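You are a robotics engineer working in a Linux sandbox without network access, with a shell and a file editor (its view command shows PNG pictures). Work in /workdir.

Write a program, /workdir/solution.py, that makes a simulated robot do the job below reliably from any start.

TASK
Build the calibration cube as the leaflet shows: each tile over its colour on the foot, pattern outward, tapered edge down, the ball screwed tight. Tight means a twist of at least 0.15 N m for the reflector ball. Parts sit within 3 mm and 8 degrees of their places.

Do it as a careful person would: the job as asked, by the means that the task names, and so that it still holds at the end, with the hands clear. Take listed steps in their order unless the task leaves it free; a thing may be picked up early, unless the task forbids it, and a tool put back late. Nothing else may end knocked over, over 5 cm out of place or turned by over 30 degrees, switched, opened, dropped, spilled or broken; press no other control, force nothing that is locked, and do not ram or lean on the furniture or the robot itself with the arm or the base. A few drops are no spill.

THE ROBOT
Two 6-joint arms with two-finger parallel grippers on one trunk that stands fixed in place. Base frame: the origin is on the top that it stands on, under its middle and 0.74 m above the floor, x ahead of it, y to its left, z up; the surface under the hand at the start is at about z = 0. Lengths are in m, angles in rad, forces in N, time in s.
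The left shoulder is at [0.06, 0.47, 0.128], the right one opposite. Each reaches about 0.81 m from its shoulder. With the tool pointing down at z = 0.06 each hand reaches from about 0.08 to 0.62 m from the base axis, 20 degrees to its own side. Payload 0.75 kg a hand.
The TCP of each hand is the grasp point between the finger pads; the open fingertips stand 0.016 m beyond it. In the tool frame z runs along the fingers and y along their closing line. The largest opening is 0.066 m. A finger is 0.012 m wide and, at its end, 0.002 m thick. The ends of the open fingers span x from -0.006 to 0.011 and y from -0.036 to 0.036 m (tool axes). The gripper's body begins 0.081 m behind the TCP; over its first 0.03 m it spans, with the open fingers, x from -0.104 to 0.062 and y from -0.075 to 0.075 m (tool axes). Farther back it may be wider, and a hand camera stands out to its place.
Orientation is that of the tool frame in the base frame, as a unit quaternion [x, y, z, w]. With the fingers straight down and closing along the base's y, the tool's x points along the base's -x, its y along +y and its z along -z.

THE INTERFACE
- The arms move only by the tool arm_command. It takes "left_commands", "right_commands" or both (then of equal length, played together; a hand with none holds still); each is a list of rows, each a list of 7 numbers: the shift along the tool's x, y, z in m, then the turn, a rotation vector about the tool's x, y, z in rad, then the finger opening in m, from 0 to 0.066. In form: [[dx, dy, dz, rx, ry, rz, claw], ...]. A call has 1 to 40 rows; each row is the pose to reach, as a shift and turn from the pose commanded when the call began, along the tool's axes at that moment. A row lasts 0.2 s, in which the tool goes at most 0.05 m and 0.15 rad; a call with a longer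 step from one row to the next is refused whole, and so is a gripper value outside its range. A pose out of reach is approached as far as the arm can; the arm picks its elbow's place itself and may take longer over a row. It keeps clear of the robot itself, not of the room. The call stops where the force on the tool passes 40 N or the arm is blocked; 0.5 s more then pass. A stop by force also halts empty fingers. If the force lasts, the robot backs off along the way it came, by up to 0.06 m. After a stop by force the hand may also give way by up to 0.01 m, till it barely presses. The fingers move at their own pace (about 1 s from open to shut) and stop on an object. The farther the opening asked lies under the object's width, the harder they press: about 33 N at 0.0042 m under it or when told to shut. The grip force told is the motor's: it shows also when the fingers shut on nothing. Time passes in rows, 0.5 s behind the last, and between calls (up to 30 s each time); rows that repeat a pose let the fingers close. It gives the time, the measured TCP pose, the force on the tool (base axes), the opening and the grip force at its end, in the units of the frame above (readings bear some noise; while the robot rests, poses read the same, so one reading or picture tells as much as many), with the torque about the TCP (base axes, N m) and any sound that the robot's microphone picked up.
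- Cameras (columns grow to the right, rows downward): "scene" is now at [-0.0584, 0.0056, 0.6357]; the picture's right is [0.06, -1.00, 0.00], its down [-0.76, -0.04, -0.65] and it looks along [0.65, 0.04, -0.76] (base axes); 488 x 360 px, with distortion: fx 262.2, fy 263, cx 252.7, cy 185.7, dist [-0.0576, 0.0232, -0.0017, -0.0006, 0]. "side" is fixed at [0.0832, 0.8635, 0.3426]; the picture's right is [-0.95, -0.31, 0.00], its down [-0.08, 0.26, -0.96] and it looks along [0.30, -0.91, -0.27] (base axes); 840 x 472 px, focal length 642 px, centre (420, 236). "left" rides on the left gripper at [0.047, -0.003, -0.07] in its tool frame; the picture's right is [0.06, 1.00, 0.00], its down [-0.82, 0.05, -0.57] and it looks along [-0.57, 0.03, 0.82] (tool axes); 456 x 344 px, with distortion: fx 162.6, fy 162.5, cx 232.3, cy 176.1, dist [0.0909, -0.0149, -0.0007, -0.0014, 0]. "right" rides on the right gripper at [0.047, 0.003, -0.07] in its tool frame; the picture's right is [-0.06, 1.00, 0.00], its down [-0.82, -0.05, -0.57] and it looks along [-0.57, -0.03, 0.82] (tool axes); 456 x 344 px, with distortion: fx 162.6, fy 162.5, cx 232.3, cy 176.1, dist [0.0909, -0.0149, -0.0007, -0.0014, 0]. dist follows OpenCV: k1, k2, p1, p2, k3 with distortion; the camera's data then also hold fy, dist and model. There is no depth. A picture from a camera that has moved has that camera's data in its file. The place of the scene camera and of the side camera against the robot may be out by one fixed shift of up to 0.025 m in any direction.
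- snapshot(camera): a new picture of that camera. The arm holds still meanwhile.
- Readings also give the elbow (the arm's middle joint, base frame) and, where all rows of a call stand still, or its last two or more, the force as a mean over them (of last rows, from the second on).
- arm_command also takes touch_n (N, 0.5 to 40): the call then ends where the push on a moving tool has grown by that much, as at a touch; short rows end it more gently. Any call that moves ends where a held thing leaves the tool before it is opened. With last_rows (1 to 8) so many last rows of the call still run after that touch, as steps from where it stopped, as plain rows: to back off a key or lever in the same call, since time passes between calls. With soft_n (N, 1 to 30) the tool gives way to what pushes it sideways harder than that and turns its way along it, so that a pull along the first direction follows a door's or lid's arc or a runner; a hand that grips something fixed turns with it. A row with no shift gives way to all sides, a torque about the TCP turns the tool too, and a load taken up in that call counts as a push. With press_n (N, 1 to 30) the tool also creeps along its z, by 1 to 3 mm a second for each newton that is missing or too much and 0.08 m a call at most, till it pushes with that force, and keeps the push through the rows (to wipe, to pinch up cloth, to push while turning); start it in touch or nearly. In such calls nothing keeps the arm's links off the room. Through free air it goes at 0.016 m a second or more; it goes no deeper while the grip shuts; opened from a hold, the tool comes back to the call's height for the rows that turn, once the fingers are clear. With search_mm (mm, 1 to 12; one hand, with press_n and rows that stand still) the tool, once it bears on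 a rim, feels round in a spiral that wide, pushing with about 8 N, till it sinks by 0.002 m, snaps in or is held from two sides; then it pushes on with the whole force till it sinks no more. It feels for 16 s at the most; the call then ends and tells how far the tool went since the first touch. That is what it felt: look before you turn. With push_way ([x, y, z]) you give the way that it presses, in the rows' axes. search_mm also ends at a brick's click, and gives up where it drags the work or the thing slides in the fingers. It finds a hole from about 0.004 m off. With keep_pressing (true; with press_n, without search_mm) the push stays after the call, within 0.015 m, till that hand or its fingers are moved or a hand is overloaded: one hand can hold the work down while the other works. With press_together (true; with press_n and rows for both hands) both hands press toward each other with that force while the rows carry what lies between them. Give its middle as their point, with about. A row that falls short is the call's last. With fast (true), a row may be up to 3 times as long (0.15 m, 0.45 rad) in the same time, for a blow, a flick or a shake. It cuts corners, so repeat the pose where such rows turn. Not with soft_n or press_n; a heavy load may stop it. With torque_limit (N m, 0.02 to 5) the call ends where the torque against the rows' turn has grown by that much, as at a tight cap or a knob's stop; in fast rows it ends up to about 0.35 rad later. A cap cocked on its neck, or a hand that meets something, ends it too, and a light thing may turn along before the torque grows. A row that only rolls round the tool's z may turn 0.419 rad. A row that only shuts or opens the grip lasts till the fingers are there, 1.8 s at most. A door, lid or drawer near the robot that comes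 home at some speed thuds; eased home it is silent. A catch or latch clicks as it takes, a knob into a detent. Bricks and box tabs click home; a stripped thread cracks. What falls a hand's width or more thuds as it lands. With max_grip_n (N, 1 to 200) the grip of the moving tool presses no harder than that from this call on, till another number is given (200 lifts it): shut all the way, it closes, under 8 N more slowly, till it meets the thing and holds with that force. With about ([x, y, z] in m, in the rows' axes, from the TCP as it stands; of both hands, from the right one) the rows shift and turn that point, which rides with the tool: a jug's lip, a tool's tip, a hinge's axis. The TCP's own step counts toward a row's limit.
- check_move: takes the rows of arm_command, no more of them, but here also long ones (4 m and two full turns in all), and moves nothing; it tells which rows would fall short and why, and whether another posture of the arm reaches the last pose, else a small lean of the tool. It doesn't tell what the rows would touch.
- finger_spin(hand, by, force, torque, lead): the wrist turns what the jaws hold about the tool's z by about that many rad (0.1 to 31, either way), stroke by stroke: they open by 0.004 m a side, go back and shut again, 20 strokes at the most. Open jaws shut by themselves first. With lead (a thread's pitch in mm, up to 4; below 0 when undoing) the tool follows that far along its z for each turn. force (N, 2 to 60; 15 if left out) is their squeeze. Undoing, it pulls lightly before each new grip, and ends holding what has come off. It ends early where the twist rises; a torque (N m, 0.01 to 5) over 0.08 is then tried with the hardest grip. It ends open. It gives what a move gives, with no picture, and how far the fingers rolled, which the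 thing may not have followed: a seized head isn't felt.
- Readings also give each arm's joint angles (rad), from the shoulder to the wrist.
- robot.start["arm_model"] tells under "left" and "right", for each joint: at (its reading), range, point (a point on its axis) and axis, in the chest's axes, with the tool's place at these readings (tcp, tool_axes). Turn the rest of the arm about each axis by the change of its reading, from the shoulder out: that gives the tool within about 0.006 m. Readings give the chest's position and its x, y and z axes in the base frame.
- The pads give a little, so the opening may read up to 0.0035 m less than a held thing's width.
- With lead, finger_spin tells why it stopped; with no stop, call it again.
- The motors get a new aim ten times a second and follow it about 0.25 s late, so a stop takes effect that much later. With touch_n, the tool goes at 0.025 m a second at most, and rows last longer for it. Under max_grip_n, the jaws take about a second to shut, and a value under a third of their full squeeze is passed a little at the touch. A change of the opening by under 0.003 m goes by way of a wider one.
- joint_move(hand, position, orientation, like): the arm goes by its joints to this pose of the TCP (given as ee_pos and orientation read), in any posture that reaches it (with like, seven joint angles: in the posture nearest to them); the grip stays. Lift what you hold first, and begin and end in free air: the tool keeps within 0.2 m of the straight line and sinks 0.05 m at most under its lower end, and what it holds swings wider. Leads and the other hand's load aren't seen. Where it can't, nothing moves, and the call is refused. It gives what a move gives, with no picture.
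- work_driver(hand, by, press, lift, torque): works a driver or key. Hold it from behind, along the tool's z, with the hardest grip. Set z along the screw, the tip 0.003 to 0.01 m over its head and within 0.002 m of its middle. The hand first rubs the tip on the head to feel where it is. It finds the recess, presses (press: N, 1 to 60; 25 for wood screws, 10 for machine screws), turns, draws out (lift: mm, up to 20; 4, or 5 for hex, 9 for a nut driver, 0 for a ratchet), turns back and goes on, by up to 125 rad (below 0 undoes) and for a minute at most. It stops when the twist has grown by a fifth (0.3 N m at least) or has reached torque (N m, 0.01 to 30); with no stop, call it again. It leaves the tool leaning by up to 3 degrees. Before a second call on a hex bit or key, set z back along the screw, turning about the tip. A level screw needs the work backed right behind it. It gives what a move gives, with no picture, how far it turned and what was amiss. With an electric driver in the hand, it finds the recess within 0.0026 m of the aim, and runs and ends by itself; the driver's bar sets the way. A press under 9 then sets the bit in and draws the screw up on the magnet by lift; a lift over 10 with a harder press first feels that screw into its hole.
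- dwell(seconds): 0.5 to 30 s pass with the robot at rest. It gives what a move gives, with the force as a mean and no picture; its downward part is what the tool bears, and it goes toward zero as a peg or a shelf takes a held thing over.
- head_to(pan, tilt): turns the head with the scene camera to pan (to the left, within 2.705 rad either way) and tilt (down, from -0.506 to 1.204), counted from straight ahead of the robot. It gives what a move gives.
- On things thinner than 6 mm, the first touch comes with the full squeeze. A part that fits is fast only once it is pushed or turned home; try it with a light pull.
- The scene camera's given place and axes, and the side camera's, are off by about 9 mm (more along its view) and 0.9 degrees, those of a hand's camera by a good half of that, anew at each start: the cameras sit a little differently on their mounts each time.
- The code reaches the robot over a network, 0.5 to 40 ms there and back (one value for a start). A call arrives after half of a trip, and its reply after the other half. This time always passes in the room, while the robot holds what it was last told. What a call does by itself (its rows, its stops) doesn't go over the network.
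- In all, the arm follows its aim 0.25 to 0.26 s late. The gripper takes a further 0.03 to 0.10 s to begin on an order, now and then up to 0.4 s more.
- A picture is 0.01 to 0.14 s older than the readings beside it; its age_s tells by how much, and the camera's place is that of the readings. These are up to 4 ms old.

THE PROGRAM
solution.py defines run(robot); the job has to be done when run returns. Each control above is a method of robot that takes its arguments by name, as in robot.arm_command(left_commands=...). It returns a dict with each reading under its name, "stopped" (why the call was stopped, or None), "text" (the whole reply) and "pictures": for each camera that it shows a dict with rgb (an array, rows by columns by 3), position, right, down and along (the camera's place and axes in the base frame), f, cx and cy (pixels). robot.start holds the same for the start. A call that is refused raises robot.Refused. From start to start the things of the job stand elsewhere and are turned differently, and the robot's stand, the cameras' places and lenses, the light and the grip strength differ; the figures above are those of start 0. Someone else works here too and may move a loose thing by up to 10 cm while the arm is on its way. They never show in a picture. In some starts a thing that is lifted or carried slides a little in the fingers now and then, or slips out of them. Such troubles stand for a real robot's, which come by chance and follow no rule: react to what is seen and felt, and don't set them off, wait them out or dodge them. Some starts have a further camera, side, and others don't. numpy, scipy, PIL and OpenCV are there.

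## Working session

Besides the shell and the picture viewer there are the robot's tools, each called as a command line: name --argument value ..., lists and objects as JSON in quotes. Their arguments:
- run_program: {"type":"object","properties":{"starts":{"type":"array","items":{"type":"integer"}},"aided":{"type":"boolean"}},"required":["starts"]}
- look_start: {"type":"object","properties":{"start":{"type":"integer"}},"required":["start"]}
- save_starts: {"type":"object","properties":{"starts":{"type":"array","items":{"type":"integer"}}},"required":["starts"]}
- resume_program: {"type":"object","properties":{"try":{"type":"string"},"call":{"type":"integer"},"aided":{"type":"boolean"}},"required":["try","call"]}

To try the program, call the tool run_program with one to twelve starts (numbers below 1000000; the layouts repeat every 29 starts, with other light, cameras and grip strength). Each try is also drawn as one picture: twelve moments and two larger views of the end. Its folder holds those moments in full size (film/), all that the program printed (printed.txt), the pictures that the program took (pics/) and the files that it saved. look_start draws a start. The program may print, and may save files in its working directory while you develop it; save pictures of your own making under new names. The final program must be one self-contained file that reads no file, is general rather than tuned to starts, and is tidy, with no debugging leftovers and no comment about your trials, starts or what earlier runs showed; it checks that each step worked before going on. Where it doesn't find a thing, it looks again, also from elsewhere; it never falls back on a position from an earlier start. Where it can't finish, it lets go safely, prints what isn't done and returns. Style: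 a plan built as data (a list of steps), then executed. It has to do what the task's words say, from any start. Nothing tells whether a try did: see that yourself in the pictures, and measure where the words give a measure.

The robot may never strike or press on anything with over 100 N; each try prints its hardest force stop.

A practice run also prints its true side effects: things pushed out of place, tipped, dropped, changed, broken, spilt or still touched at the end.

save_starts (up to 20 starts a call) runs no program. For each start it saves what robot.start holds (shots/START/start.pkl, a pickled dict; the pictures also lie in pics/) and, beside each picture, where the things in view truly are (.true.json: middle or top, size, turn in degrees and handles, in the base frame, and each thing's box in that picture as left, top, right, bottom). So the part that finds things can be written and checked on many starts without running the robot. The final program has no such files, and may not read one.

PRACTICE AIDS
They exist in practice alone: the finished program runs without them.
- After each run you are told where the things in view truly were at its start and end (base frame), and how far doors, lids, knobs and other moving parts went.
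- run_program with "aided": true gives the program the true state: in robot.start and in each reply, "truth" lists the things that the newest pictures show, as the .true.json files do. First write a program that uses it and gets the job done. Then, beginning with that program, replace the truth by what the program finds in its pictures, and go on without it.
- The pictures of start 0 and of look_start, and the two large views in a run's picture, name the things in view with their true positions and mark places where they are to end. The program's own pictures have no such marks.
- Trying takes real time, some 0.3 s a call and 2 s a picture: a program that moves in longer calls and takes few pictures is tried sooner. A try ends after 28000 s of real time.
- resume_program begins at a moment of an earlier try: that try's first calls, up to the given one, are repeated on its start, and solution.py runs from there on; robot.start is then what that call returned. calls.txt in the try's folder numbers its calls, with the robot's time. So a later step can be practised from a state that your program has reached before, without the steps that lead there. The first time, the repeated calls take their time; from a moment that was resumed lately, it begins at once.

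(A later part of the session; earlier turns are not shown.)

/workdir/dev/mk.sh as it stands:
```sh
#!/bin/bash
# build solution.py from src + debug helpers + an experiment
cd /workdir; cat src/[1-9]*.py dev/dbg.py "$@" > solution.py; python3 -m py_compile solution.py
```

```bash
cd /workdir; cat src/50_parts.py src/60_world.py
```

```text
# ---------------------------------------------------------------- the parts and how each is handled

LEANS = np.array([0, -10, -20, 10, -30, -40, 20, -50, 30, -60, 40, -70, 50, 60, 70]) * DEG    # below 0: toward the camera


@dataclass(eq=False)
class Part:
    name: str
    model: list
    seat: np.ndarray            # its place in the foot's axes
    period: float               # it is the same after this turn about its upright axis
    pinch: tuple                # where the fingertips hold it
    sides: int                  # from how many sides it can be held
    width: float                # between the fingers
    opening: float              # of the fingers round it
    over: float                 # the height over its seat to which it is carried
    rims: tuple                 # the heights over its seat at which it has to enter something
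    rests: list                 # how it can lie on the table, upright first
    guard: float = 0.0          # the height over its seat that the fingertips must keep
    stand: list = field(default_factory=list)       # what holds it while it is upright
    in_frame: bool = False      # the frame, not the foot, sets its place
    pose: np.ndarray = None     # where it lies
    slot: np.ndarray = None     # its place in its stand
    hold: np.ndarray = None     # how it sits in the tool frame
    built: bool = False

    def __post_init__(self):
        self.skin = skin(self.model)
        self.middle = (self.skin.min(0) + self.skin.max(0)) / 2

    def turns(self):
        """The turns that leave it as it is."""
        return [turn(z=yaw) for yaw in np.arange(0, 2 * np.pi - DEG, self.period)]

    def grasps(self):
        """Poses of the tool in the part's axes, each with the cost of its lean, the cheapest first."""
        for lean, side in product(LEANS, np.pi + np.arange(self.sides) * 2 * np.pi / self.sides):
            pinch = shift(*self.pinch) @ shift(z=5 * MM * abs(np.sin(lean)))
            yield (lean / (20 * DEG if lean < 0 else 8 * DEG)) ** 2, turn(z=side) @ pinch @ turn(y=lean) @ DOWN @ inv(PAD)

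    @property
    def standing(self):
        return bool(self.stand and self.pose is not None and tilt_of(self.pose) < 0.5)

    def with_stand(self, T):
        return self.model + self.stand if tilt_of(T) < 0.5 else self.model


def make_parts():
    frame = Part("frame", FRAME, shift(z=0.06), QUARTER, (-0.024, 0, 0.026), 4, 0.0583, WIDE, 0.1, (0.009,),
                 [STILL, shift(z=0.0293) @ turn(y=QUARTER), shift(z=0.056) @ turn(y=np.pi)])
    tiles = [Part(f"{colour} tile", TILES[colour], turn(z=k * QUARTER) @ shift(0.025, 0, 0.066), 2 * np.pi, (0, 0, 0.03), 2,
                  0.0423, 0.053, 0.085, (0.05,), [shift(z=0.006), *(shift(z=0.002) @ turn(y=a) for a in (QUARTER, -QUARTER))],
                  guard=0.056, stand=HOLDER, in_frame=True) for k, colour in enumerate(COLOURS)]
    lid = Part("lid", LID, shift(z=0.112), QUARTER, (0, 0, 0.012), 12, 0.0211, 0.036, 0.052, (0.0265, 0.004),
               [STILL, shift(z=0.019) @ turn(y=np.pi)], in_frame=True)
    ball = Part("ball", BALL, shift(z=0.138), 30 * DEG, (0, 0, 0.007), 12, 0.0202, 0.04, 0.028, (0.0,),
                [STILL, shift(z=0.0107) @ turn(y=85 * DEG)])
    return {part.name: part for part in (frame, *tiles, lid, ball)}


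# ---------------------------------------------------------------- what stands where

TABLE = np.array([0.2, 0.0]), 0.52      # the middle of the table's part that the arms reach, and its half width
LOW = [box((-900, 900), (-900, 900), (0, 50))]      # loose things may stand anywhere in this layer
HEAD_TILT = 1.05


class World:
    """Keeps track of the things on the table. Heights and directions are the table's."""

    def __init__(self, robot):
        self.robot = robot
        self.arms = [Arm(robot, "left"), Arm(robot, "right")]
        self.parts = make_parts()
        self.foot = None
        self.play = STILL               # how the frame is shifted and turned within the play of its seat
        self.eye = np.zeros(6)          # how far the scene camera's given pose is out
        self.fixtures = [(TRUNK, STILL), *((ARM_BASE, shift(*arm.shoulder[:2])) for arm in self.arms)]

    def seat(self, part, foot=None, play=None):
        foot, play = self.foot if foot is None else foot, self.play if play is None else play
        if part.in_frame or part.model is FRAME:
            frame = self.parts["frame"].seat
            foot = foot @ frame @ play @ inv(frame)
        return foot @ part.seat

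    def cube(self, foot=None, play=None):
        """The foot with what is built on it, as a scene."""
        foot = self.foot if foot is None else foot
        return [(FOOT, foot), *((part.model, self.seat(part, foot, play)) for part in self.parts.values() if part.built)]

    def around(self, *but):
        """All else that stands on the table, as a scene."""
        parts = [part for part in self.parts.values() if part not in but]
        return (self.fixtures + [(part.model, part.pose) for part in parts if part.pose is not None]
                + [(part.stand, part.slot) for part in parts if part.slot is not None])

    def row(self, part):
        """A part, and those that stand in the holder with it."""
        return [other for other in self.parts.values() if other is part or (part.standing and other.standing)]

    def follow_holder(self, tile):
        """Sets the holder's other slots, and the tiles in them, by a tile that was just measured."""
        was = inv(tile.slot)
        for other in self.parts.values():
            if other.slot is not None:
                other.slot = upright(tile.pose) @ shift(0, PITCH * round((was @ other.slot)[1, 3] / PITCH), tile.rests[0][2, 3])
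                if other.standing and other is not tile:
                    other.pose = other.slot

    # ------------------------------------------------------------ with the scene camera

    def overview(self, pan=0.0):
        self.robot.head_to(pan=pan, tilt=HEAD_TILT)
        return Picture(self.robot.snapshot(camera="scene")["pictures"]["scene"])

    def scene_camera(self, picture, eye=None):
        eye = self.eye if eye is None else eye
        return shift(*eye[:3]) @ picture.stated @ turn(*eye[3:])

    def find_foot(self, picture):
        camera = self.scene_camera(picture)
        for _, T in search(picture, camera, FOOT, [STILL], 2 * np.pi, *TABLE)[:3]:
            result = fit(lambda x: [(picture, self.cube(inv(camera) @ nudged(T, x)), 1)], spread((10, 10, 15), (1, 1, 5)), (7, 4, 3))
            if result.good(points=20):
                self.foot = upright(T)
                return True
        return False

    def find_leaflet(self, picture):
        camera = self.scene_camera(picture)
        found = search(picture, camera, LEAFLET, [turn(z=yaw * DEG) for yaw in range(-30, 31, 15)], 2 * DEG, (0.42, 0), 0.2,
                       lambda T: T[0, 3] < 0.6)
        self.fixtures = [thing for thing in self.fixtures if thing[0] is not LEAFLET]
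        if found and found[0][0] > 0.6:
            T = found[0][1]
            result = fit(lambda x: [(picture, [(LEAFLET, inv(camera) @ nudged(T, x))], 1)], spread((30, 30, 1), (0.3, 0.3, 8)))
            self.fixtures.append((LEAFLET, nudged(T, result.x) if result.good() else T))

    def align_scene_camera(self, picture, seen_at):
        """Corrects the scene camera, to which the foot seemed to stand elsewhere than the hands found it."""
        start = self.eye + np.r_[self.foot[:3, 3] - seen_at[:3, 3], 0, 0, 0]
        result = fit(lambda x: [(picture, self.cube(inv(self.scene_camera(picture, x)) @ self.foot), 1)], spread(15, 0.9), (7, 4, 3), start)
        if result.good(points=20):
            self.eye = result.x

    def find(self, part, picture, camera, rests, area=TABLE, ruled_out=()):
        """Searches a picture for a loose part, wherever no other thing stands or blocks the view."""
        others = [(model, inv(camera) @ T) for model, T in self.cube() + self.around(part) if model is not HOLDER]

        def allowed(T):
            place = carry(T, part.middle)
            seen = carry(inv(camera), [place])
            return (np.abs(place[:2] - TABLE[0]).max() < TABLE[1] and all(norm(place - spot) > 0.02 for spot in ruled_out)
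                    and cast(others, seen / seen[0, 2])[0][0] > seen[0, 2] + 0.01 and clearances(seen, others)[:-1].min() > 0.012)

        found = [f for rest in rests for f in search(picture, camera, part.with_stand(rest), [rest],
                                                     part.period if tilt_of(rest) < 0.5 else 2 * np.pi, *area, allowed)]
        likeness, T = max(found, key=lambda f: f[0], default=(0, None))
        part.pose = T if likeness > 0.55 else None
        if part.standing and part.slot is None:
            part.slot = part.pose
        return part.pose is not None

    # ------------------------------------------------------------ with a hand's camera

    def locate(self, arm, part, doubt, picture=None, share=0.7):
        """Measures a loose part that lies about where it is thought to; tells whether it is there."""
        picture, view, T = picture or arm.look(), inv(arm.camera), part.pose
        others = [arm.fingers(), *((model, view @ place) for model, place in self.cube() + self.around(part))]
        result = fit(lambda x: [(picture, [(part.with_stand(T), view @ nudged(T, x)), *others], 1)], doubt)
        if result.good(0, share, 15):
            part.pose = nudged(T, result.x)
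            if part.standing:
                self.follow_holder(part)
        return result.good(0, share, 15)

    def confirm(self, arm, part, picture):
        """Measures a part from a rough guess; a tile must also be of its colour, and may face the other way."""
        found = self.locate(arm, part, spread((5, 5, 4), (1, 1, 6)), picture)
        if not part.stand:
            return found
        at = inv(arm.camera) @ part.pose
        edge_on = abs(inv(at)[0, 3]) < 0.2 * norm(at[:3, 3])
        guesses = list(product(TILES.values(), [STILL] if edge_on else [STILL, REVERSED]))
        others = [arm.fingers(), *[(part.stand, at)] * part.standing]
        errors = unlikeness(picture, [[(model, at @ flip), *others] for model, flip in guesses], carry(at, part.model[0].corners))
        model, flip = guesses[np.argmin(errors * [1 if flip is STILL else 1.1 for _, flip in guesses])]
        part.pose = part.pose @ flip
        return model is part.model and self.locate(arm, part, spread((3, 3, 3), (1, 1, 3)), picture)

    def spot(self, arm, part):
        """Finds a loose part at or near the place where it is thought to be, and measures it."""
        picture, area = arm.look(), (carry(part.pose, part.middle)[:2], 0.03)
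        rest = min(part.rests, key=lambda rest: norm(rest[2, :3] - part.pose[2, :3]))
        return self.confirm(arm, part, picture) or (self.find(part, picture, arm.camera, [rest], area)
                                                    and self.confirm(arm, part, picture))

    def standing_out(self, arm, tile, picture):
        """How far a tile stands out of the frame, or None if it is not in its grooves."""
        view, heights = inv(arm.camera), np.arange(5) * 0.008
        at, corners = view @ self.seat(tile), tile.model[0].corners
        rest = [arm.fingers(), *(thing for thing in self.cube(view @ self.foot) if thing[0] is not tile.model)]
        scenes = [*([(tile.model, at @ shift(z=height)), *rest] for height in heights), rest]
        return [*heights, None][unlikeness(picture, scenes, carry(at, np.r_[corners, corners + [0, 0, 0.012]])).argmin()]

    def sight(self, arm, placed=None, picture=None):
        """Measures the hand, and what it holds, against the foot.

        With a part that was just placed, gives how far that is from its seat (or None if it is not seen).
        """
        picture, held = picture or arm.look(), arm.held
        frame = self.parts["frame"].built and placed is not self.parts["frame"]

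        def views(x):
            at, play = inv(arm.tool @ step(x[:6]) @ arm.mount) @ foot, step(x[6:12])
            base, *built = self.cube(at, play)
            built = [thing for thing in built if not placed or thing[0] is not placed.model]
            loose = [(held.model, inv(arm.mount) @ PAD @ step(x[12:]) @ inv(PAD) @ held.hold)] if held else []
            loose += [(placed.model, self.seat(placed, at, play) @ step(x[12:]))] if placed else []
            return [(picture, [base, *loose, *built, arm.fingers()], 1 + len(loose) + frame)]

        def guesses():
            if arm.calibrated:
                yield self.foot, spread(2, 0.7), 1, (20, 12, 7, 3)
                yield self.foot, spread(6, 2), 3, (40, 25, 14, 7, 3)
            for _, T in search(picture, arm.camera, FOOT, [STILL], 2 * np.pi, self.foot[:2, 3], 0.13)[:2]:
                yield T, spread(15, 4), 2, (40, 25, 14, 7, 3)

        for foot, doubt, slide, reaches in guesses():
            loose = slide * spread((3, 0.5, 4), (1.5, 3, 1)) if held else slide * spread((1, 1, 4), (1, 1, 2))
            result = fit(views, np.r_[doubt, spread((0.4, 0.4, 1), (0.5, 0.5, 2.5)), loose], reaches,
                         np.r_[np.zeros(6), as_step(self.play), np.zeros(6)])
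            part_seen = not (held or placed) or result.good(1, 0.6, 12)
            frame_seen = frame and result.good(-1, 0.6)
            foot_seen = result.good(0, 0.6) or (frame_seen and result.expected[0] < 45)
            if foot_seen and (slide > 1 or (part_seen and frame_seen == frame)):
                break
        else:
            raise Trouble("the foot is not to be seen")
        if frame and not frame_seen:
            raise Trouble("the frame is no longer seen in its seat")
        seen = views(result.x)[0][1][0][1]
        moved = gap(self.foot, arm.camera @ seen)
        if arm.calibrated and (norm(moved[:2]) > 0.006 or abs(moved[5]) > 2.5 * DEG):
            self.foot = upright(arm.camera @ seen)
        arm.learn(self.foot @ inv(seen) @ inv(arm.mount))
        if arm.calibrated:
            self.foot = upright(arm.camera @ seen)
        self.play = step(result.x[6:12])
        if held and not part_seen:
            raise Trouble(f"the {held.name} is not seen in the fingers")
        if held:
            held.hold = PAD @ step(result.x[12:]) @ inv(PAD) @ held.hold
        return result.x[12:] if placed and part_seen else None
```

```bash
cd /workdir; cat src/70_job.py src/80_plan.py
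```

```text
# ---------------------------------------------------------------- the job

APPROACH = 0.07                         # the hand comes to a part from this far back along its fingers
NUDGES = np.array([(0, 0), (0.6, 0), (-0.3, 0.5), (-0.3, -0.5)]) * MM
NUT_GRASP = shift(z=0.0065) @ DOWN @ shift(-0.001, 0, -0.014)      # the nut almost on the wrist's axis
NUT_OPENING = 0.036
STROKE = 3.0
TIGHT = 0.27                            # N m: the task's 0.15 and a margin for the wrist's friction


class Job(World):
    """The steps of the plan, and the moves that they are made of."""

    # ------------------------------------------------------------ getting about

    def travel(self, arm, goal):
        """Takes the shortest of a few ways to a posture that keeps clear of everything."""
        for other in self.arms:
            if other is not arm and goal is not arm.parked:
                self.park(other)
        scene = [*self.cube(), *self.around(), (LOW, STILL)]

        def room(joints):
            return clearances(arm.shape(joints), scene)

        def clear(way):
            return all((room(joints) > needed).all() for start, end in zip(way, way[1:])
                       for joints in np.linspace(start, end, int(np.abs(end - start).max() / 0.06) + 2)[1:])

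        needed = np.minimum(room(arm.aim), room(goal)) - 0.005
        outs = arm.ways_out(arm.aim)[int(room(arm.joints).min() < 0.02):]
        ways = [[arm.aim, *out, *back[::-1], goal] for out, back in product(outs, arm.ways_out(goal))]
        ways.sort(key=lambda way: np.linalg.norm(np.diff(way, axis=0)[:, :5], axis=1).sum())
        way = next(filter(clear, ways), None)
        if way is None:
            raise Trouble(f"the {arm.side} arm has no free way")
        arm.follow(way[1:])

    def park(self, arm):
        if not arm.is_parked:
            self.travel(arm, arm.parked)

    def cost(self, arm, tool, away, opening, near, but=()):
        """What speaks against coming straight to a tool pose. The hand may come close to the scene `near` only."""
        first = arm.posture(away)
        last = None if first is None else arm.posture(tool, first)
        if last is None:
            return np.inf
        points = np.vstack([carry(nudged(tool, share * gap(tool, away)), hand_skin(opening)) for share in (0, 0.3, 1)])
        others = self.around(*but) + ([] if any(model is FOOT for model, _ in near) else self.cube())
        room = clearances(points, others, 0.02)[:-1]
        if room.min() < 0.003 or clearances(points, near, 0.002).min() < 0:
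            return np.inf
        return max(arm.strain(first), arm.strain(last)) + ((0.02 - room.min()) / 0.007) ** 2

    def lowest(self, part, hold):
        """The height over its seat to which a part held like this is lowered."""
        tips = np.vstack([solid.corners for solid in finger_model(part.width)])
        return max(part.guard - carry(inv(hold), tips)[:, 2].min(), -0.003)

    def best_seat(self, arm, part, hold):
        """The cost of the best of the turns in which a part fits its seat, and that turn."""
        options = []
        for spin in part.turns():
            tool = self.seat(part) @ spin @ inv(hold)
            options.append((self.cost(arm, shift(z=max(self.lowest(part, hold), 0)) @ tool, shift(z=part.over) @ tool,
                                      part.opening, self.cube(), [part]), spin))
        return min(options, key=lambda option: option[0])

    def choose(self, part, setting):
        """The best arm and grasp to pick a part up with, given the cost setting(arm, part, hold) of setting it down."""
        best = np.inf, None, None
        for (lean, grasp), arm in product(part.grasps(), self.arms):
            tool = part.pose @ grasp
            if lean >= best[0] or arm.posture(shift(z=0.06) @ tool) is None:
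                continue
            cost = lean + self.cost(arm, tool, tool @ shift(z=-APPROACH), part.opening, [(part.with_stand(part.pose), part.pose)], self.row(part))
            if cost < best[0]:
                best = min(best, (cost + setting(arm, part, inv(grasp))[0], arm, grasp), key=lambda option: option[0])
        return best

    # ------------------------------------------------------------ finding things

    def get_ready(self):
        for arm in self.arms:
            arm.follow([*arm.ways_out(arm.aim)[-1], arm.parked])
        for pan in (0, 0.4, -0.4):
            picture = self.overview(pan)
            if self.find_foot(picture):
                break
        else:
            raise Trouble("the foot is not found")
        self.find_leaflet(picture)
        for arm in sorted(self.arms, key=lambda arm: norm(arm.shoulder - self.foot[:3, 3])):
            if not arm.calibrated:
                self.calibrate(arm)
                self.park(arm)
        picture, foot = self.overview(pan), self.foot
        if self.find_foot(picture):
            self.foot, seen_at = foot, self.foot
            self.align_scene_camera(picture, seen_at)
        self.find_leaflet(picture)
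        for part in self.parts.values():
            self.find(part, picture, self.scene_camera(picture), part.rests[:1])

    def view_foot(self, arms, facing, yaws, slant, used):
        """Brings a hand's camera over the foot, toward the x axis of `facing` and away from the views used."""
        options = []
        for arm, yaw, lean in product(arms, yaws, (0, 15, 30)):
            tool = self.foot @ turn(z=yaw_of(inv(self.foot) @ facing) + (yaw + 180) * DEG)
            tool = tool @ turn(y=-lean * DEG) @ shift(z=0.22 + lean * MM) @ DOWN
            joints = arm.posture(tool)
            if joints is not None:
                sameness = sum(np.exp(-norm(gap(tool, other)[3:]) / 0.5) for other in used)
                options.append((self.cost(arm, tool, tool, WIDE, []) + abs(lean - slant) / 15 + 6 * sameness
                                + norm(joints - arm.aim) / 5 + 2 * arm.is_parked, arm, tool))
        cost, arm, tool = min(options, key=lambda option: option[0], default=(np.inf, None, None))
        if cost == np.inf:
            raise Trouble("no hand can be brought over the foot")
        arm.opening = WIDE
        self.travel(arm, arm.posture(tool))
        used.append(tool)
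        return arm

    def calibrate(self, arm):
        """Looks at the foot from three sides to learn how far the arm's readings are out."""
        first = not any(other.calibrated for other in self.arms)
        arm.doubt[6:8, 6:8] += np.eye(2) * 0.03 ** 2 * first
        used, pictures = [], []
        for _ in range(3):
            self.view_foot([arm], self.foot, range(0, 360, 30), 0, used)
            pictures.append(arm.look())
            arm.find_mount(pictures)
            self.sight(arm, picture=pictures[-1])
        if first:
            self.foot = shift(*-arm.bias[6:8]) @ self.foot
            arm.bias[6:8] = 0
        arm.calibrated = True

    def seek(self, part, ruled_out):
        """Looks for a part with the scene camera, and then with the hands from all round."""
        for arm in self.arms:
            self.park(arm)
        for pan in (0, 0.6, -0.6):
            picture = self.overview(pan)
            if pan == 0:
                self.find_foot(picture)
            if self.find(part, picture, self.scene_camera(picture), part.rests, ruled_out=ruled_out):
                return
        for arm, swing in product(self.arms, (0.5, 1.0, 1.5)):
            self.travel(arm, arm.parked + np.r_[np.sign(arm.shoulder[1]) * (swing + 0.18), 0, 0, 0, 0, -arm.parked[5]])
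            ahead = carry(arm.camera, (0, 0, 0.4))[:2]
            if self.find(part, arm.look(), arm.camera, part.rests, (ahead, 0.25), ruled_out):
                return
        raise Trouble(f"the {part.name} is not found")

    # ------------------------------------------------------------ picking up

    def fetch(self, part):
        """Goes to a part, wherever it is by then, and picks it up; gives the arm that holds it."""
        ruled_out = []
        for _ in range(6):
            if part.pose is None:
                self.seek(part, ruled_out)
            cost, arm, grasp = self.choose(part, self.best_seat)
            if cost == np.inf:
                raise Trouble(f"no hand can take the {part.name} from where it lies")
            planned, arm.opening = part.pose, part.opening
            self.travel(arm, arm.posture(planned @ grasp @ shift(z=-APPROACH)))
            if not self.spot(arm, part):
                ruled_out.append(carry(planned, part.middle))
                part.pose = None
                continue
            part.pose = min((part.pose @ spin for spin in part.turns()), key=lambda T: norm(gap(planned, T)[3:]))
            moved = gap(planned, part.pose)
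            if norm(moved[:3]) < 0.015 and norm(moved[3:]) < 15 * DEG:
                self.pick(arm, part, grasp)
                return arm
        raise Trouble(f"the {part.name} is not found")

    def pick(self, arm, part, grasp):
        for back, doubt in ((0.04, spread(2, 0.7)), (0.012, spread(1.5, 0.5))):
            arm.glide(part.pose @ grasp @ shift(z=-back))
            if not self.locate(arm, part, doubt, share=0.5):
                part.pose = None
                raise Trouble(f"the {part.name} is no longer before the fingers")
        self.settle(arm, part.pose @ grasp)
        off = as_step(inv(part.pose @ grasp) @ arm.tool)
        arm.grip(0, max_grip_n=200)
        part.pose = None
        if abs(arm.width - part.width) > 0.003:
            raise Trouble(f"the fingers did not shut on the {part.name} as they should")
        arm.held, part.hold = part, inv(grasp @ step(off * [1, 0, 1, 0, 1, 0]))
        arm.glide(shift(z=0.025) @ arm.tool, free=False)
        arm.go(shift(z=0.035) @ arm.tool, pace=0.012)

    def settle(self, arm, tool):
        for _ in range(4):
            arm.glide(tool)
            if norm(gap(tool, arm.tool)[:3] / (1, 1, 1.5)) < 1.5 * MM:
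                return

    # ------------------------------------------------------------ fitting

    def bring(self, arm, spin, height, nudge=(0, 0), free=True):
        """Brings the held part to a height over its seat; gives where it is then seen, from that seat."""
        part = arm.held
        arm.glide(shift(*nudge, height) @ self.seat(part) @ spin @ inv(part.hold), free)
        self.sight(arm)
        miss = gap(self.seat(part) @ spin, arm.tool @ part.hold)
        if norm(miss[:2]) > 0.015:
            raise Trouble("the foot has moved")
        return miss

    def thread(self, arm, spin, rim, floor):
        """Lines the held part up just over a rim and lowers it past that, down to about `floor`.

        Where it comes to rest on the way, it is slid toward its seat's middle under a light push.
        """
        for offset in NUDGES:
            for _ in range(3):
                miss = self.bring(arm, spin, rim + 0.005, offset)
                if norm(miss[:2] - offset) < 0.8 * MM:
                    break
            height, nudge, stalls = min(miss[2], rim + 0.003), offset, 0
            while stalls < 5:
                miss = self.bring(arm, spin, max(height - 0.007, floor()), nudge, free=False)
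                if miss[2] < floor() + 0.0045:
                    return
                if miss[2] > height - 0.0015 or abs(miss[2] - rim) < 0.0012:
                    nudge, stalls = nudge + offset - miss[:2], stalls + 1
                height = min(miss[2], height)
        raise Trouble(f"the {arm.held.name} does not go in")

    def insert(self, arm, part):
        for _ in range(3):
            cost, spin = self.best_seat(arm, part, part.hold)
            if cost == np.inf:
                raise Trouble(f"the {part.name} cannot be brought to its seat as it is held")
            planned = self.foot
            self.travel(arm, arm.posture(shift(z=part.over) @ self.seat(part) @ spin @ inv(part.hold)))
            self.sight(arm)
            if norm(gap(planned, self.foot)[:3]) < 0.01:
                break
        for height in np.arange(part.over - 0.01, part.rims[0] + 0.012, -0.04):
            self.bring(arm, spin, height)
        for rim, lower in zip(part.rims, part.rims[1:]):
            self.thread(arm, spin, rim, lambda: lower + 0.005)
        self.thread(arm, spin, part.rims[-1], lambda: self.lowest(part, part.hold))

    def let_go(self, arm, opening):
        arm.held = None
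        arm.grip(opening)
        arm.glide(arm.tool @ shift(z=-0.03), free=False)
        arm.follow(arm.ways_out(arm.aim)[1], pace=0.012)

    def check(self, part):
        """Makes sure that a part sits as it should; a tile is looked at from the outside."""
        used = []
        for _ in range(2):
            arm = self.view_foot(self.arms, self.seat(part), range(-60, 61, 30) if part.stand else range(0, 360, 30), 30, used)
            if part.stand:
                picture, part.built = arm.look(), True
                self.sight(arm, picture=picture)
                part.built = self.standing_out(arm, part, picture) == 0
            else:
                off = self.sight(arm, part)
                part.built = off is not None and norm(off[:3]) < 2.5 * MM and norm(off[3:]) < 6 * DEG
            if part.built:
                return
        raise Trouble(f"the {part.name} is not seen in its seat")

    def mount(self, name):
        part = self.parts[name]
        arm = next((arm for arm in self.arms if arm.held is part), None) or self.fetch(part)
        self.insert(arm, part)
        self.let_go(arm, part.opening)
        self.check(part)

    # ------------------------------------------------------------ screwing

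    def screwing_pose(self, arm, ball):
        """The tool round the ball's nut, with the wrist wound back for a stroke."""
        tool = self.seat(ball) @ NUT_GRASP
        joints = arm.posture(tool, arm.aim if norm(arm.tool[:3, 3] - tool[:3, 3]) < 0.02 else None)
        if joints is None:
            return None
        return self.seat(ball) @ turn(z=joints[5] + STROKE / 2) @ NUT_GRASP

    def follow_ball(self, arm, ball):
        off = self.sight(arm, ball)
        if off is None or norm(off[:2]) > 2.5 * MM:
            raise Trouble("the ball is not seen on the rod")
        ball.seat = ball.seat @ shift(z=off[2])

    def tighten(self):
        ball = self.parts["ball"]
        options = []
        for arm in self.arms:
            tool = self.screwing_pose(arm, ball)
            if tool is not None:
                sweep = (tool @ turn(z=angle) for angle in np.linspace(0, STROKE, 5))
                options.append((max(self.cost(arm, T, shift(z=0.05) @ T, NUT_OPENING, self.cube()) for T in sweep), arm, tool))
        cost, arm, tool = min(options, key=lambda option: option[0], default=(np.inf, None, None))
        if cost == np.inf:
            raise Trouble("no hand reaches the ball from above")
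        arm.opening = NUT_OPENING
        self.travel(arm, arm.posture(shift(z=0.05) @ tool))
        self.follow_ball(arm, ball)
        arm.glide(shift(z=0.04) @ self.screwing_pose(arm, ball))
        for _ in range(25):
            self.follow_ball(arm, ball)
            self.settle(arm, self.screwing_pose(arm, ball))
            arm.grip(0, max_grip_n=200)
            if abs(arm.width - ball.width) > 0.003:
                raise Trouble("the fingers did not shut on the ball's nut")
            arm.go(shift(z=-0.005) @ arm.tool_at(arm.aim))
            start = arm.aim[5]
            tight = arm.roll(STROKE, torque_limit=0.2) and self.wind_up(arm)
            if tight:
                self.let_go(arm, NUT_OPENING)
                self.follow_ball(arm, ball)
                return
            arm.grip(NUT_OPENING)
            arm.roll(start - arm.aim[5])
        raise Trouble("the ball does not get tight")

    def wind_up(self, arm):
        """Bears down, so that the foot stays put, and turns on bit by bit till the twist is enough."""
        arm.go(shift(z=-0.01) @ arm.tool)
        for _ in range(30):
            arm.roll(0.04, rest=3)
            if arm.reply[arm.side + "_torque"][2] > TIGHT:
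                return True
        return False

    # ------------------------------------------------------------ ending

    def recover(self):
        """Brings the hands out of whatever they were at."""
        for arm in self.arms:
            if arm.held and arm.width < arm.held.width - 0.008:
                arm.held = None
            if not arm.is_parked and arm.tool[2, 3] < 0.2:
                if not arm.held:
                    arm.grip(WIDE)
                arm.go(shift(z=0.05) @ arm.tool, pace=0.005)

    def stand_clear(self):
        for arm in self.arms:
            self.park(arm)


# ---------------------------------------------------------------- the plan

PLAN = [
    ("find the parts", Job.get_ready),
    ("put the frame on the foot", Job.mount, "frame"),
    ("slide the green tile in", Job.mount, "green tile"),
    ("slide the red tile in", Job.mount, "red tile"),
    ("slide the yellow tile in", Job.mount, "yellow tile"),
    ("slide the blue tile in", Job.mount, "blue tile"),
    ("put the lid on", Job.mount, "lid"),
    ("set the ball on the rod", Job.mount, "ball"),
    ("screw the ball tight", Job.tighten),
    ("take the hands away", Job.stand_clear),
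]
ATTEMPTS = 3


def run(robot):
    job = Job(robot)
    for done, (title, action, *arguments) in enumerate(PLAN):
        for _ in range(ATTEMPTS):
            try:
                action(job, *arguments)
                break
            except (Trouble, robot.Refused) as trouble:
                print(f"Could not {title}: {trouble}.")
                job.recover()
        else:
            print("Not done:", "; ".join(entry[0] for entry in PLAN[done:]))
            return
    print("The cube is built.")
```

```bash
cd /workdir; dev/mk.sh; nproc; free -g; ls runs | tail -15; du -sh runs; df -h /workdir | tail -1
```

```text
2
               total        used        free      shared  buff/cache   available
Mem:               3           0           3           0           0           3
Swap:              0           0           0
018_start8
019_start2
019_start4
019_start6
020_start4
020_start6
021_start1
021_start2
021_start4
021_start6
022_start3
022_start5
022_start6
022_start7
023_start5
1.2G	runs
/dev/vda        252G  2.7G   79G   4% /
```

run_program --starts '[8,9,10,11,12,13,14,15]' --aided true

```text
start 8: the program ran to its end; ended at 816 s after 355 calls; force stops 0; side effects: none; picture: runs/024_start8/film.png
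truly, at the start (base frame, m): cube frame middle [0.197, 0.056, 0.028], turned 105.0 degrees; red marker tile middle [0.301, -0.293, 0.031], turned -62.0 degrees; green marker tile middle [0.239, -0.176, 0.031], turned -62.0 degrees; blue marker tile middle [0.332, -0.351, 0.031], turned -62.0 degrees; yellow marker tile middle [0.27, -0.234, 0.031], turned -62.0 degrees; cube lid middle [0.444, 0.203, 0.009], turned 108.0 degrees; reflector ball middle [0.372, 0.226, 0.019], turned -113.0 degrees; tile holder middle [0.286, -0.263, 0.009], turned -62.0 degrees; calibration cube leaflet middle [0.557, -0.11, 0.133], turned -101.0 degrees; target foot middle [0.338, -0.022, 0.069], turned -90.0 degrees
truly, at the end (base frame, m): cube frame middle [0.338, -0.022, 0.088], turned 92.0 degrees; red marker tile middle [0.313, -0.023, 0.091], turned -88.0 degrees; green marker tile middle [0.339, -0.047, 0.091], turned 2.0 degrees; blue marker tile middle [0.364, -0.021, 0.091], turned 92.0 degrees; yellow marker tile middle [0.337, 0.003, 0.091], turned -178.0 degrees; cube lid middle [0.338, -0.021, 0.122], turned -178.0 degrees; reflector ball middle [0.338, -0.022, 0.15], turned -78.0 degrees; tile holder middle [0.28, -0.267, 0.009], turned -62.0 degrees; calibration cube leaflet middle [0.557, -0.11, 0.133], turned -101.0 degrees
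Could not set the ball on the rod: the ball is no longer before the fingers.
The cube is built.

start 9: the program ran to its end; ended at 559 s after 225 calls; force stops 0; side effects: mc ball is still touched; picture: runs/024_start9/film.png
truly, at the start (base frame, m): cube frame middle [0.182, 0.261, 0.028], turned 33.0 degrees; red marker tile middle [0.244, -0.33, 0.031], turned -97.0 degrees; green marker tile middle [0.261, -0.199, 0.031], turned -97.0 degrees; blue marker tile middle [0.236, -0.395, 0.031], turned -97.0 degrees; yellow marker tile middle [0.253, -0.264, 0.031], turned -97.0 degrees; cube lid middle [0.224, 0.156, 0.009], turned 85.0 degrees; reflector ball middle [0.098, 0.034, 0.019], turned 131.0 degrees; calibration cube leaflet middle [0.478, -0.073, 0.133], turned -95.0 degrees; target foot middle [0.238, -0.022, 0.069], turned -90.0 degrees; tile holder middle [0.248, -0.297, 0.009], turned -97.0 degrees
truly, at the end (base frame, m): cube frame middle [0.238, -0.022, 0.088], turned 92.0 degrees; red marker tile middle [0.213, -0.022, 0.091], turned -88.0 degrees; green marker tile middle [0.239, -0.047, 0.091], turned 2.0 degrees; blue marker tile middle [0.263, -0.021, 0.091], turned 92.0 degrees; yellow marker tile middle [0.237, 0.003, 0.091], turned -178.0 degrees; cube lid middle [0.237, -0.022, 0.122], turned 3.0 degrees; reflector ball middle [0.237, -0.023, 0.201], turned 150.0 degrees; target foot middle [0.238, -0.022, 0.069], turned -90.0 degrees; calibration cube leaflet middle [0.478, -0.073, 0.133], turned -95.0 degrees; tile holder middle [0.245, -0.297, 0.009], turned -97.0 degrees
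Could not set the ball on the rod: the ball is not seen in the fingers.
Could not set the ball on the rod: the ball is not seen in the fingers.
Could not set the ball on the rod: the ball is not seen in the fingers.
Not done: set the ball on the rod; screw the ball tight; take the hands away

start 10: the program ran to its end; ended at 973 s after 405 calls; force stops 0; side effects: none; picture: runs/024_start10/film.png
truly, at the start (base frame, m): cube frame middle [0.237, 0.116, 0.028], turned -131.0 degrees; red marker tile middle [0.221, -0.363, 0.031], turned -77.0 degrees; green marker tile middle [0.191, -0.234, 0.031], turned -77.0 degrees; blue marker tile middle [0.236, -0.427, 0.031], turned -77.0 degrees; yellow marker tile middle [0.206, -0.298, 0.031], turned -77.0 degrees; cube lid middle [0.197, 0.232, 0.009], turned 3.0 degrees; reflector ball middle [0.349, 0.2, 0.019], turned 107.0 degrees; target foot middle [0.288, -0.072, 0.069], turned -90.0 degrees; calibration cube leaflet middle [0.528, -0.106, 0.133], turned -98.0 degrees; tile holder middle [0.214, -0.33, 0.009], turned -77.0 degrees
truly, at the end (base frame, m): cube frame middle [0.288, -0.072, 0.088], turned -179.0 degrees; red marker tile middle [0.262, -0.072, 0.091], turned -89.0 degrees; green marker tile middle [0.289, -0.097, 0.091], turned 1.0 degrees; blue marker tile middle [0.313, -0.071, 0.091], turned 91.0 degrees; yellow marker tile middle [0.287, -0.046, 0.091], turned -179.0 degrees; cube lid middle [0.288, -0.072, 0.122], turned 92.0 degrees; reflector ball middle [0.288, -0.072, 0.15], turned 169.0 degrees; tile holder middle [0.208, -0.332, 0.009], turned -77.0 degrees; calibration cube leaflet middle [0.528, -0.106, 0.133], turned -98.0 degrees; target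 foot middle [0.288, -0.072, 0.069], turned -90.0 degrees
Could not put the frame on the foot: the frame slipped out of the fingers.
Could not put the frame on the foot: the frame slipped out of the fingers.
Could not slide the red tile in: the frame is no longer seen in its seat.
Could not put the lid on: the lid is not seen in the fingers.
The cube is built.

start 11: the program ran to its end; ended at 643 s after 262 calls; force stops 0; side effects: none; picture: runs/024_start11/film.png
truly, at the start (base frame, m): cube frame middle [0.245, 0.304, 0.028], turned -92.0 degrees; red marker tile middle [0.21, -0.263, 0.031], turned -85.0 degrees; green marker tile middle [0.197, -0.131, 0.031], turned -85.0 degrees; blue marker tile middle [0.216, -0.328, 0.031], turned -85.0 degrees; yellow marker tile middle [0.203, -0.197, 0.031], turned -85.0 degrees; cube lid middle [0.272, 0.21, 0.009], turned -119.0 degrees; reflector ball middle [0.355, 0.24, 0.019], turned -70.0 degrees; target foot middle [0.288, 0.028, 0.069], turned -90.0 degrees; calibration cube leaflet middle [0.527, 0.127, 0.133], turned -89.0 degrees; tile holder middle [0.207, -0.23, 0.009], turned -85.0 degrees
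truly, at the end (base frame, m): cube frame middle [0.288, 0.028, 0.088], turned 180.0 degrees; red marker tile middle [0.263, 0.029, 0.091], turned -90.0 degrees; green marker tile middle [0.288, 0.004, 0.091], turned 0.0 degrees; blue marker tile middle [0.313, 0.029, 0.091], turned 90.0 degrees; yellow marker tile middle [0.288, 0.054, 0.091], turned 180.0 degrees; cube lid middle [0.288, 0.028, 0.122], turned -90.0 degrees; reflector ball middle [0.288, 0.028, 0.156], turned 101.0 degrees; calibration cube leaflet middle [0.527, 0.127, 0.133], turned -89.0 degrees; target foot middle [0.288, 0.028, 0.069], turned -90.0 degrees; tile holder middle [0.201, -0.231, 0.009], turned -84.0 degrees
Could not put the lid on: the lid slipped out of the fingers.
Could not screw the ball tight: no hand reaches the ball from above.
Could not screw the ball tight: no hand reaches the ball from above.
Could not screw the ball tight: no hand reaches the ball from above.
Not done: screw the ball tight; take the hands away

start 12: the program crashed; ended at 746 s after 306 calls; force stops 0; side effects: none; picture: runs/024_start12/film.png
truly, at the start (base frame, m): cube frame middle [0.387, 0.157, 0.028], turned -80.0 degrees; red marker tile middle [0.255, -0.281, 0.031], turned -97.0 degrees; green marker tile middle [0.27, -0.15, 0.031], turned -97.0 degrees; blue marker tile middle [0.247, -0.347, 0.031], turned -97.0 degrees; yellow marker tile middle [0.263, -0.216, 0.031], turned -97.0 degrees; cube lid middle [0.37, -0.121, 0.009], turned 102.0 degrees; reflector ball middle [0.294, 0.171, 0.019], turned -13.0 degrees; target foot middle [0.338, 0.028, 0.069], turned -90.0 degrees; tile holder middle [0.259, -0.248, 0.009], turned -97.0 degrees; calibration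 cube leaflet middle [0.6, 0.047, 0.133], turned -90.0 degrees
truly, at the end (base frame, m): cube frame middle [0.338, 0.028, 0.088], turned -90.0 degrees; red marker tile middle [0.313, 0.028, 0.091], turned -90.0 degrees; green marker tile middle [0.338, 0.003, 0.091], turned 0.0 degrees; blue marker tile middle [0.363, 0.028, 0.091], turned 90.0 degrees; yellow marker tile middle [0.338, 0.053, 0.091], turned 180.0 degrees; cube lid middle [0.338, 0.028, 0.122], turned -1.0 degrees; reflector ball middle [0.338, 0.028, 0.156], turned 76.0 degrees; target foot middle [0.338, 0.028, 0.069], turned -90.0 degrees; calibration cube leaflet middle [0.6, 0.047, 0.133], turned -90.0 degrees; tile holder middle [0.256, -0.248, 0.009], turned -97.0 degrees
Traceback (most recent call last):
  File "solution.py", line 1433, in run
    try: _run(_Robot(robot))
         ~~~~^^^^^^^^^^^^^^^
  File "solution.py", line 1340, in run
    action(job, *arguments)
    ~~~~~~^^^^^^^^^^^^^^^^^
  File "solution.py", line 1420, in go
    log('=====',k,title); _pk.dump(dict(state=_state(J),calls=_S['calls']),open(f'step{k}_{_S["calls"]}.pkl','wb')); return action(J,*a)
                                                                                                                            ~~~~~~^^^^^^
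  File "solution.py", line 1277, in tighten
    self.settle(arm, self.screwing_pose(arm, ball))
    ~~~~~~~~~~~^^^^^^^^^^^^^^^^^^^^^^^^^^^^^^^^^^^^
  File "solution.py", line 1399, in g
    try: r=f(s,*a,**k)
           ~^^^^^^^^^^
  File "solution.py", line 1163, in settle
    arm.glide(tool)
    ~~~~~~~~~^^^^^^
  File "solution.py", line 670, in glide
    if free and self.tool_at(self.aim)[2, 3] < target[2, 3] + 0.006:
                                               ~~~~~~^^^^^^
TypeError: 'NoneType' object is not subscriptable

start 13: the program ran to its end; ended at 823 s after 360 calls; force stops 0; side effects: none; picture: runs/024_start13/film.png
truly, at the start (base frame, m): cube frame middle [0.254, 0.103, 0.028], turned -19.0 degrees; red marker tile middle [0.244, -0.302, 0.031], turned -99.0 degrees; green marker tile middle [0.263, -0.171, 0.031], turned -99.0 degrees; blue marker tile middle [0.234, -0.367, 0.031], turned -99.0 degrees; yellow marker tile middle [0.254, -0.237, 0.031], turned -99.0 degrees; cube lid middle [0.134, -0.009, 0.009], turned -32.0 degrees; reflector ball middle [0.299, 0.221, 0.019], turned 62.0 degrees; calibration cube leaflet middle [0.501, 0.037, 0.133], turned -99.0 degrees; target foot middle [0.288, -0.022, 0.069], turned -90.0 degrees; tile holder middle [0.249, -0.269, 0.009], turned -99.0 degrees
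truly, at the end (base frame, m): cube frame middle [0.288, -0.022, 0.088], turned -3.0 degrees; red marker tile middle [0.263, -0.021, 0.091], turned -93.0 degrees; green marker tile middle [0.287, -0.047, 0.091], turned -3.0 degrees; blue marker tile middle [0.313, -0.024, 0.091], turned 87.0 degrees; yellow marker tile middle [0.289, 0.003, 0.091], turned 177.0 degrees; cube lid middle [0.288, -0.022, 0.122], turned 91.0 degrees; reflector ball middle [0.288, -0.022, 0.15], turned 79.0 degrees; tile holder middle [0.243, -0.269, 0.009], turned -98.0 degrees
The cube is built.

start 14: the program ran to its end; ended at 888 s after 370 calls; force stops 0; side effects: none; picture: runs/024_start14/film.png
truly, at the start (base frame, m): cube frame middle [0.183, 0.238, 0.028], turned 171.0 degrees; red marker tile middle [0.169, -0.285, 0.031], turned -103.0 degrees; green marker tile middle [0.199, -0.157, 0.031], turned -103.0 degrees; blue marker tile middle [0.153, -0.35, 0.031], turned -103.0 degrees; yellow marker tile middle [0.184, -0.221, 0.031], turned -103.0 degrees; cube lid middle [-0.02, 0.154, 0.009], turned -127.0 degrees; reflector ball middle [0.098, 0.201, 0.019], turned 72.0 degrees; calibration cube leaflet middle [0.433, 0.02, 0.133], turned -93.0 degrees; target foot middle [0.188, 0.028, 0.069], turned -90.0 degrees; tile holder middle [0.176, -0.253, 0.009], turned -103.0 degrees
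truly, at the end (base frame, m): cube frame middle [0.188, 0.028, 0.088], turned 179.0 degrees; red marker tile middle [0.163, 0.029, 0.091], turned -91.0 degrees; green marker tile middle [0.188, 0.003, 0.091], turned -1.0 degrees; blue marker tile middle [0.213, 0.027, 0.091], turned 89.0 degrees; yellow marker tile middle [0.188, 0.053, 0.091], turned 179.0 degrees; cube lid middle [0.188, 0.028, 0.122], turned 179.0 degrees; reflector ball middle [0.188, 0.028, 0.15], turned 25.0 degrees; tile holder middle [0.176, -0.24, 0.009], turned -103.0 degrees
Could not slide the blue tile in: the fingers did not shut on the blue tile as they should.
The cube is built.

start 15: the program ran to its end; ended at 590 s after 235 calls; force stops 0; side effects: mc ball is still touched; picture: runs/024_start15/film.png
truly, at the start (base frame, m): cube frame middle [0.172, 0.153, 0.028], turned -26.0 degrees; red marker tile middle [0.248, -0.346, 0.031], turned -106.0 degrees; green marker tile middle [0.283, -0.218, 0.031], turned -106.0 degrees; blue marker tile middle [0.23, -0.409, 0.031], turned -106.0 degrees; yellow marker tile middle [0.266, -0.282, 0.031], turned -106.0 degrees; cube lid middle [0.427, 0.211, 0.009], turned 133.0 degrees; reflector ball middle [0.119, 0.009, 0.019], turned 99.0 degrees; target foot middle [0.238, -0.022, 0.069], turned -90.0 degrees; calibration cube leaflet middle [0.456, -0.122, 0.133], turned -98.0 degrees; tile holder middle [0.257, -0.314, 0.009], turned -106.0 degrees
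truly, at the end (base frame, m): cube frame middle [0.238, -0.022, 0.088], turned 1.0 degrees; red marker tile middle [0.213, -0.023, 0.091], turned -89.0 degrees; green marker tile middle [0.239, -0.047, 0.091], turned 1.0 degrees; blue marker tile middle [0.263, -0.021, 0.091], turned 92.0 degrees; yellow marker tile middle [0.238, 0.003, 0.091], turned -178.0 degrees; cube lid middle [0.238, -0.021, 0.122], turned 91.0 degrees; reflector ball middle [0.239, -0.025, 0.227], turned 90.0 degrees; target foot middle [0.238, -0.022, 0.069], turned -90.0 degrees; tile holder middle [0.251, -0.313, 0.009], turned -106.0 degrees; calibration cube leaflet middle [0.456, -0.122, 0.133], turned -98.0 degrees
Could not set the ball on the rod: the ball is not seen in the fingers.
Could not set the ball on the rod: the ball is not seen in the fingers.
Could not set the ball on the rod: the ball is not seen in the fingers.
Not done: set the ball on the rod; screw the ball tight; take the hands away
```

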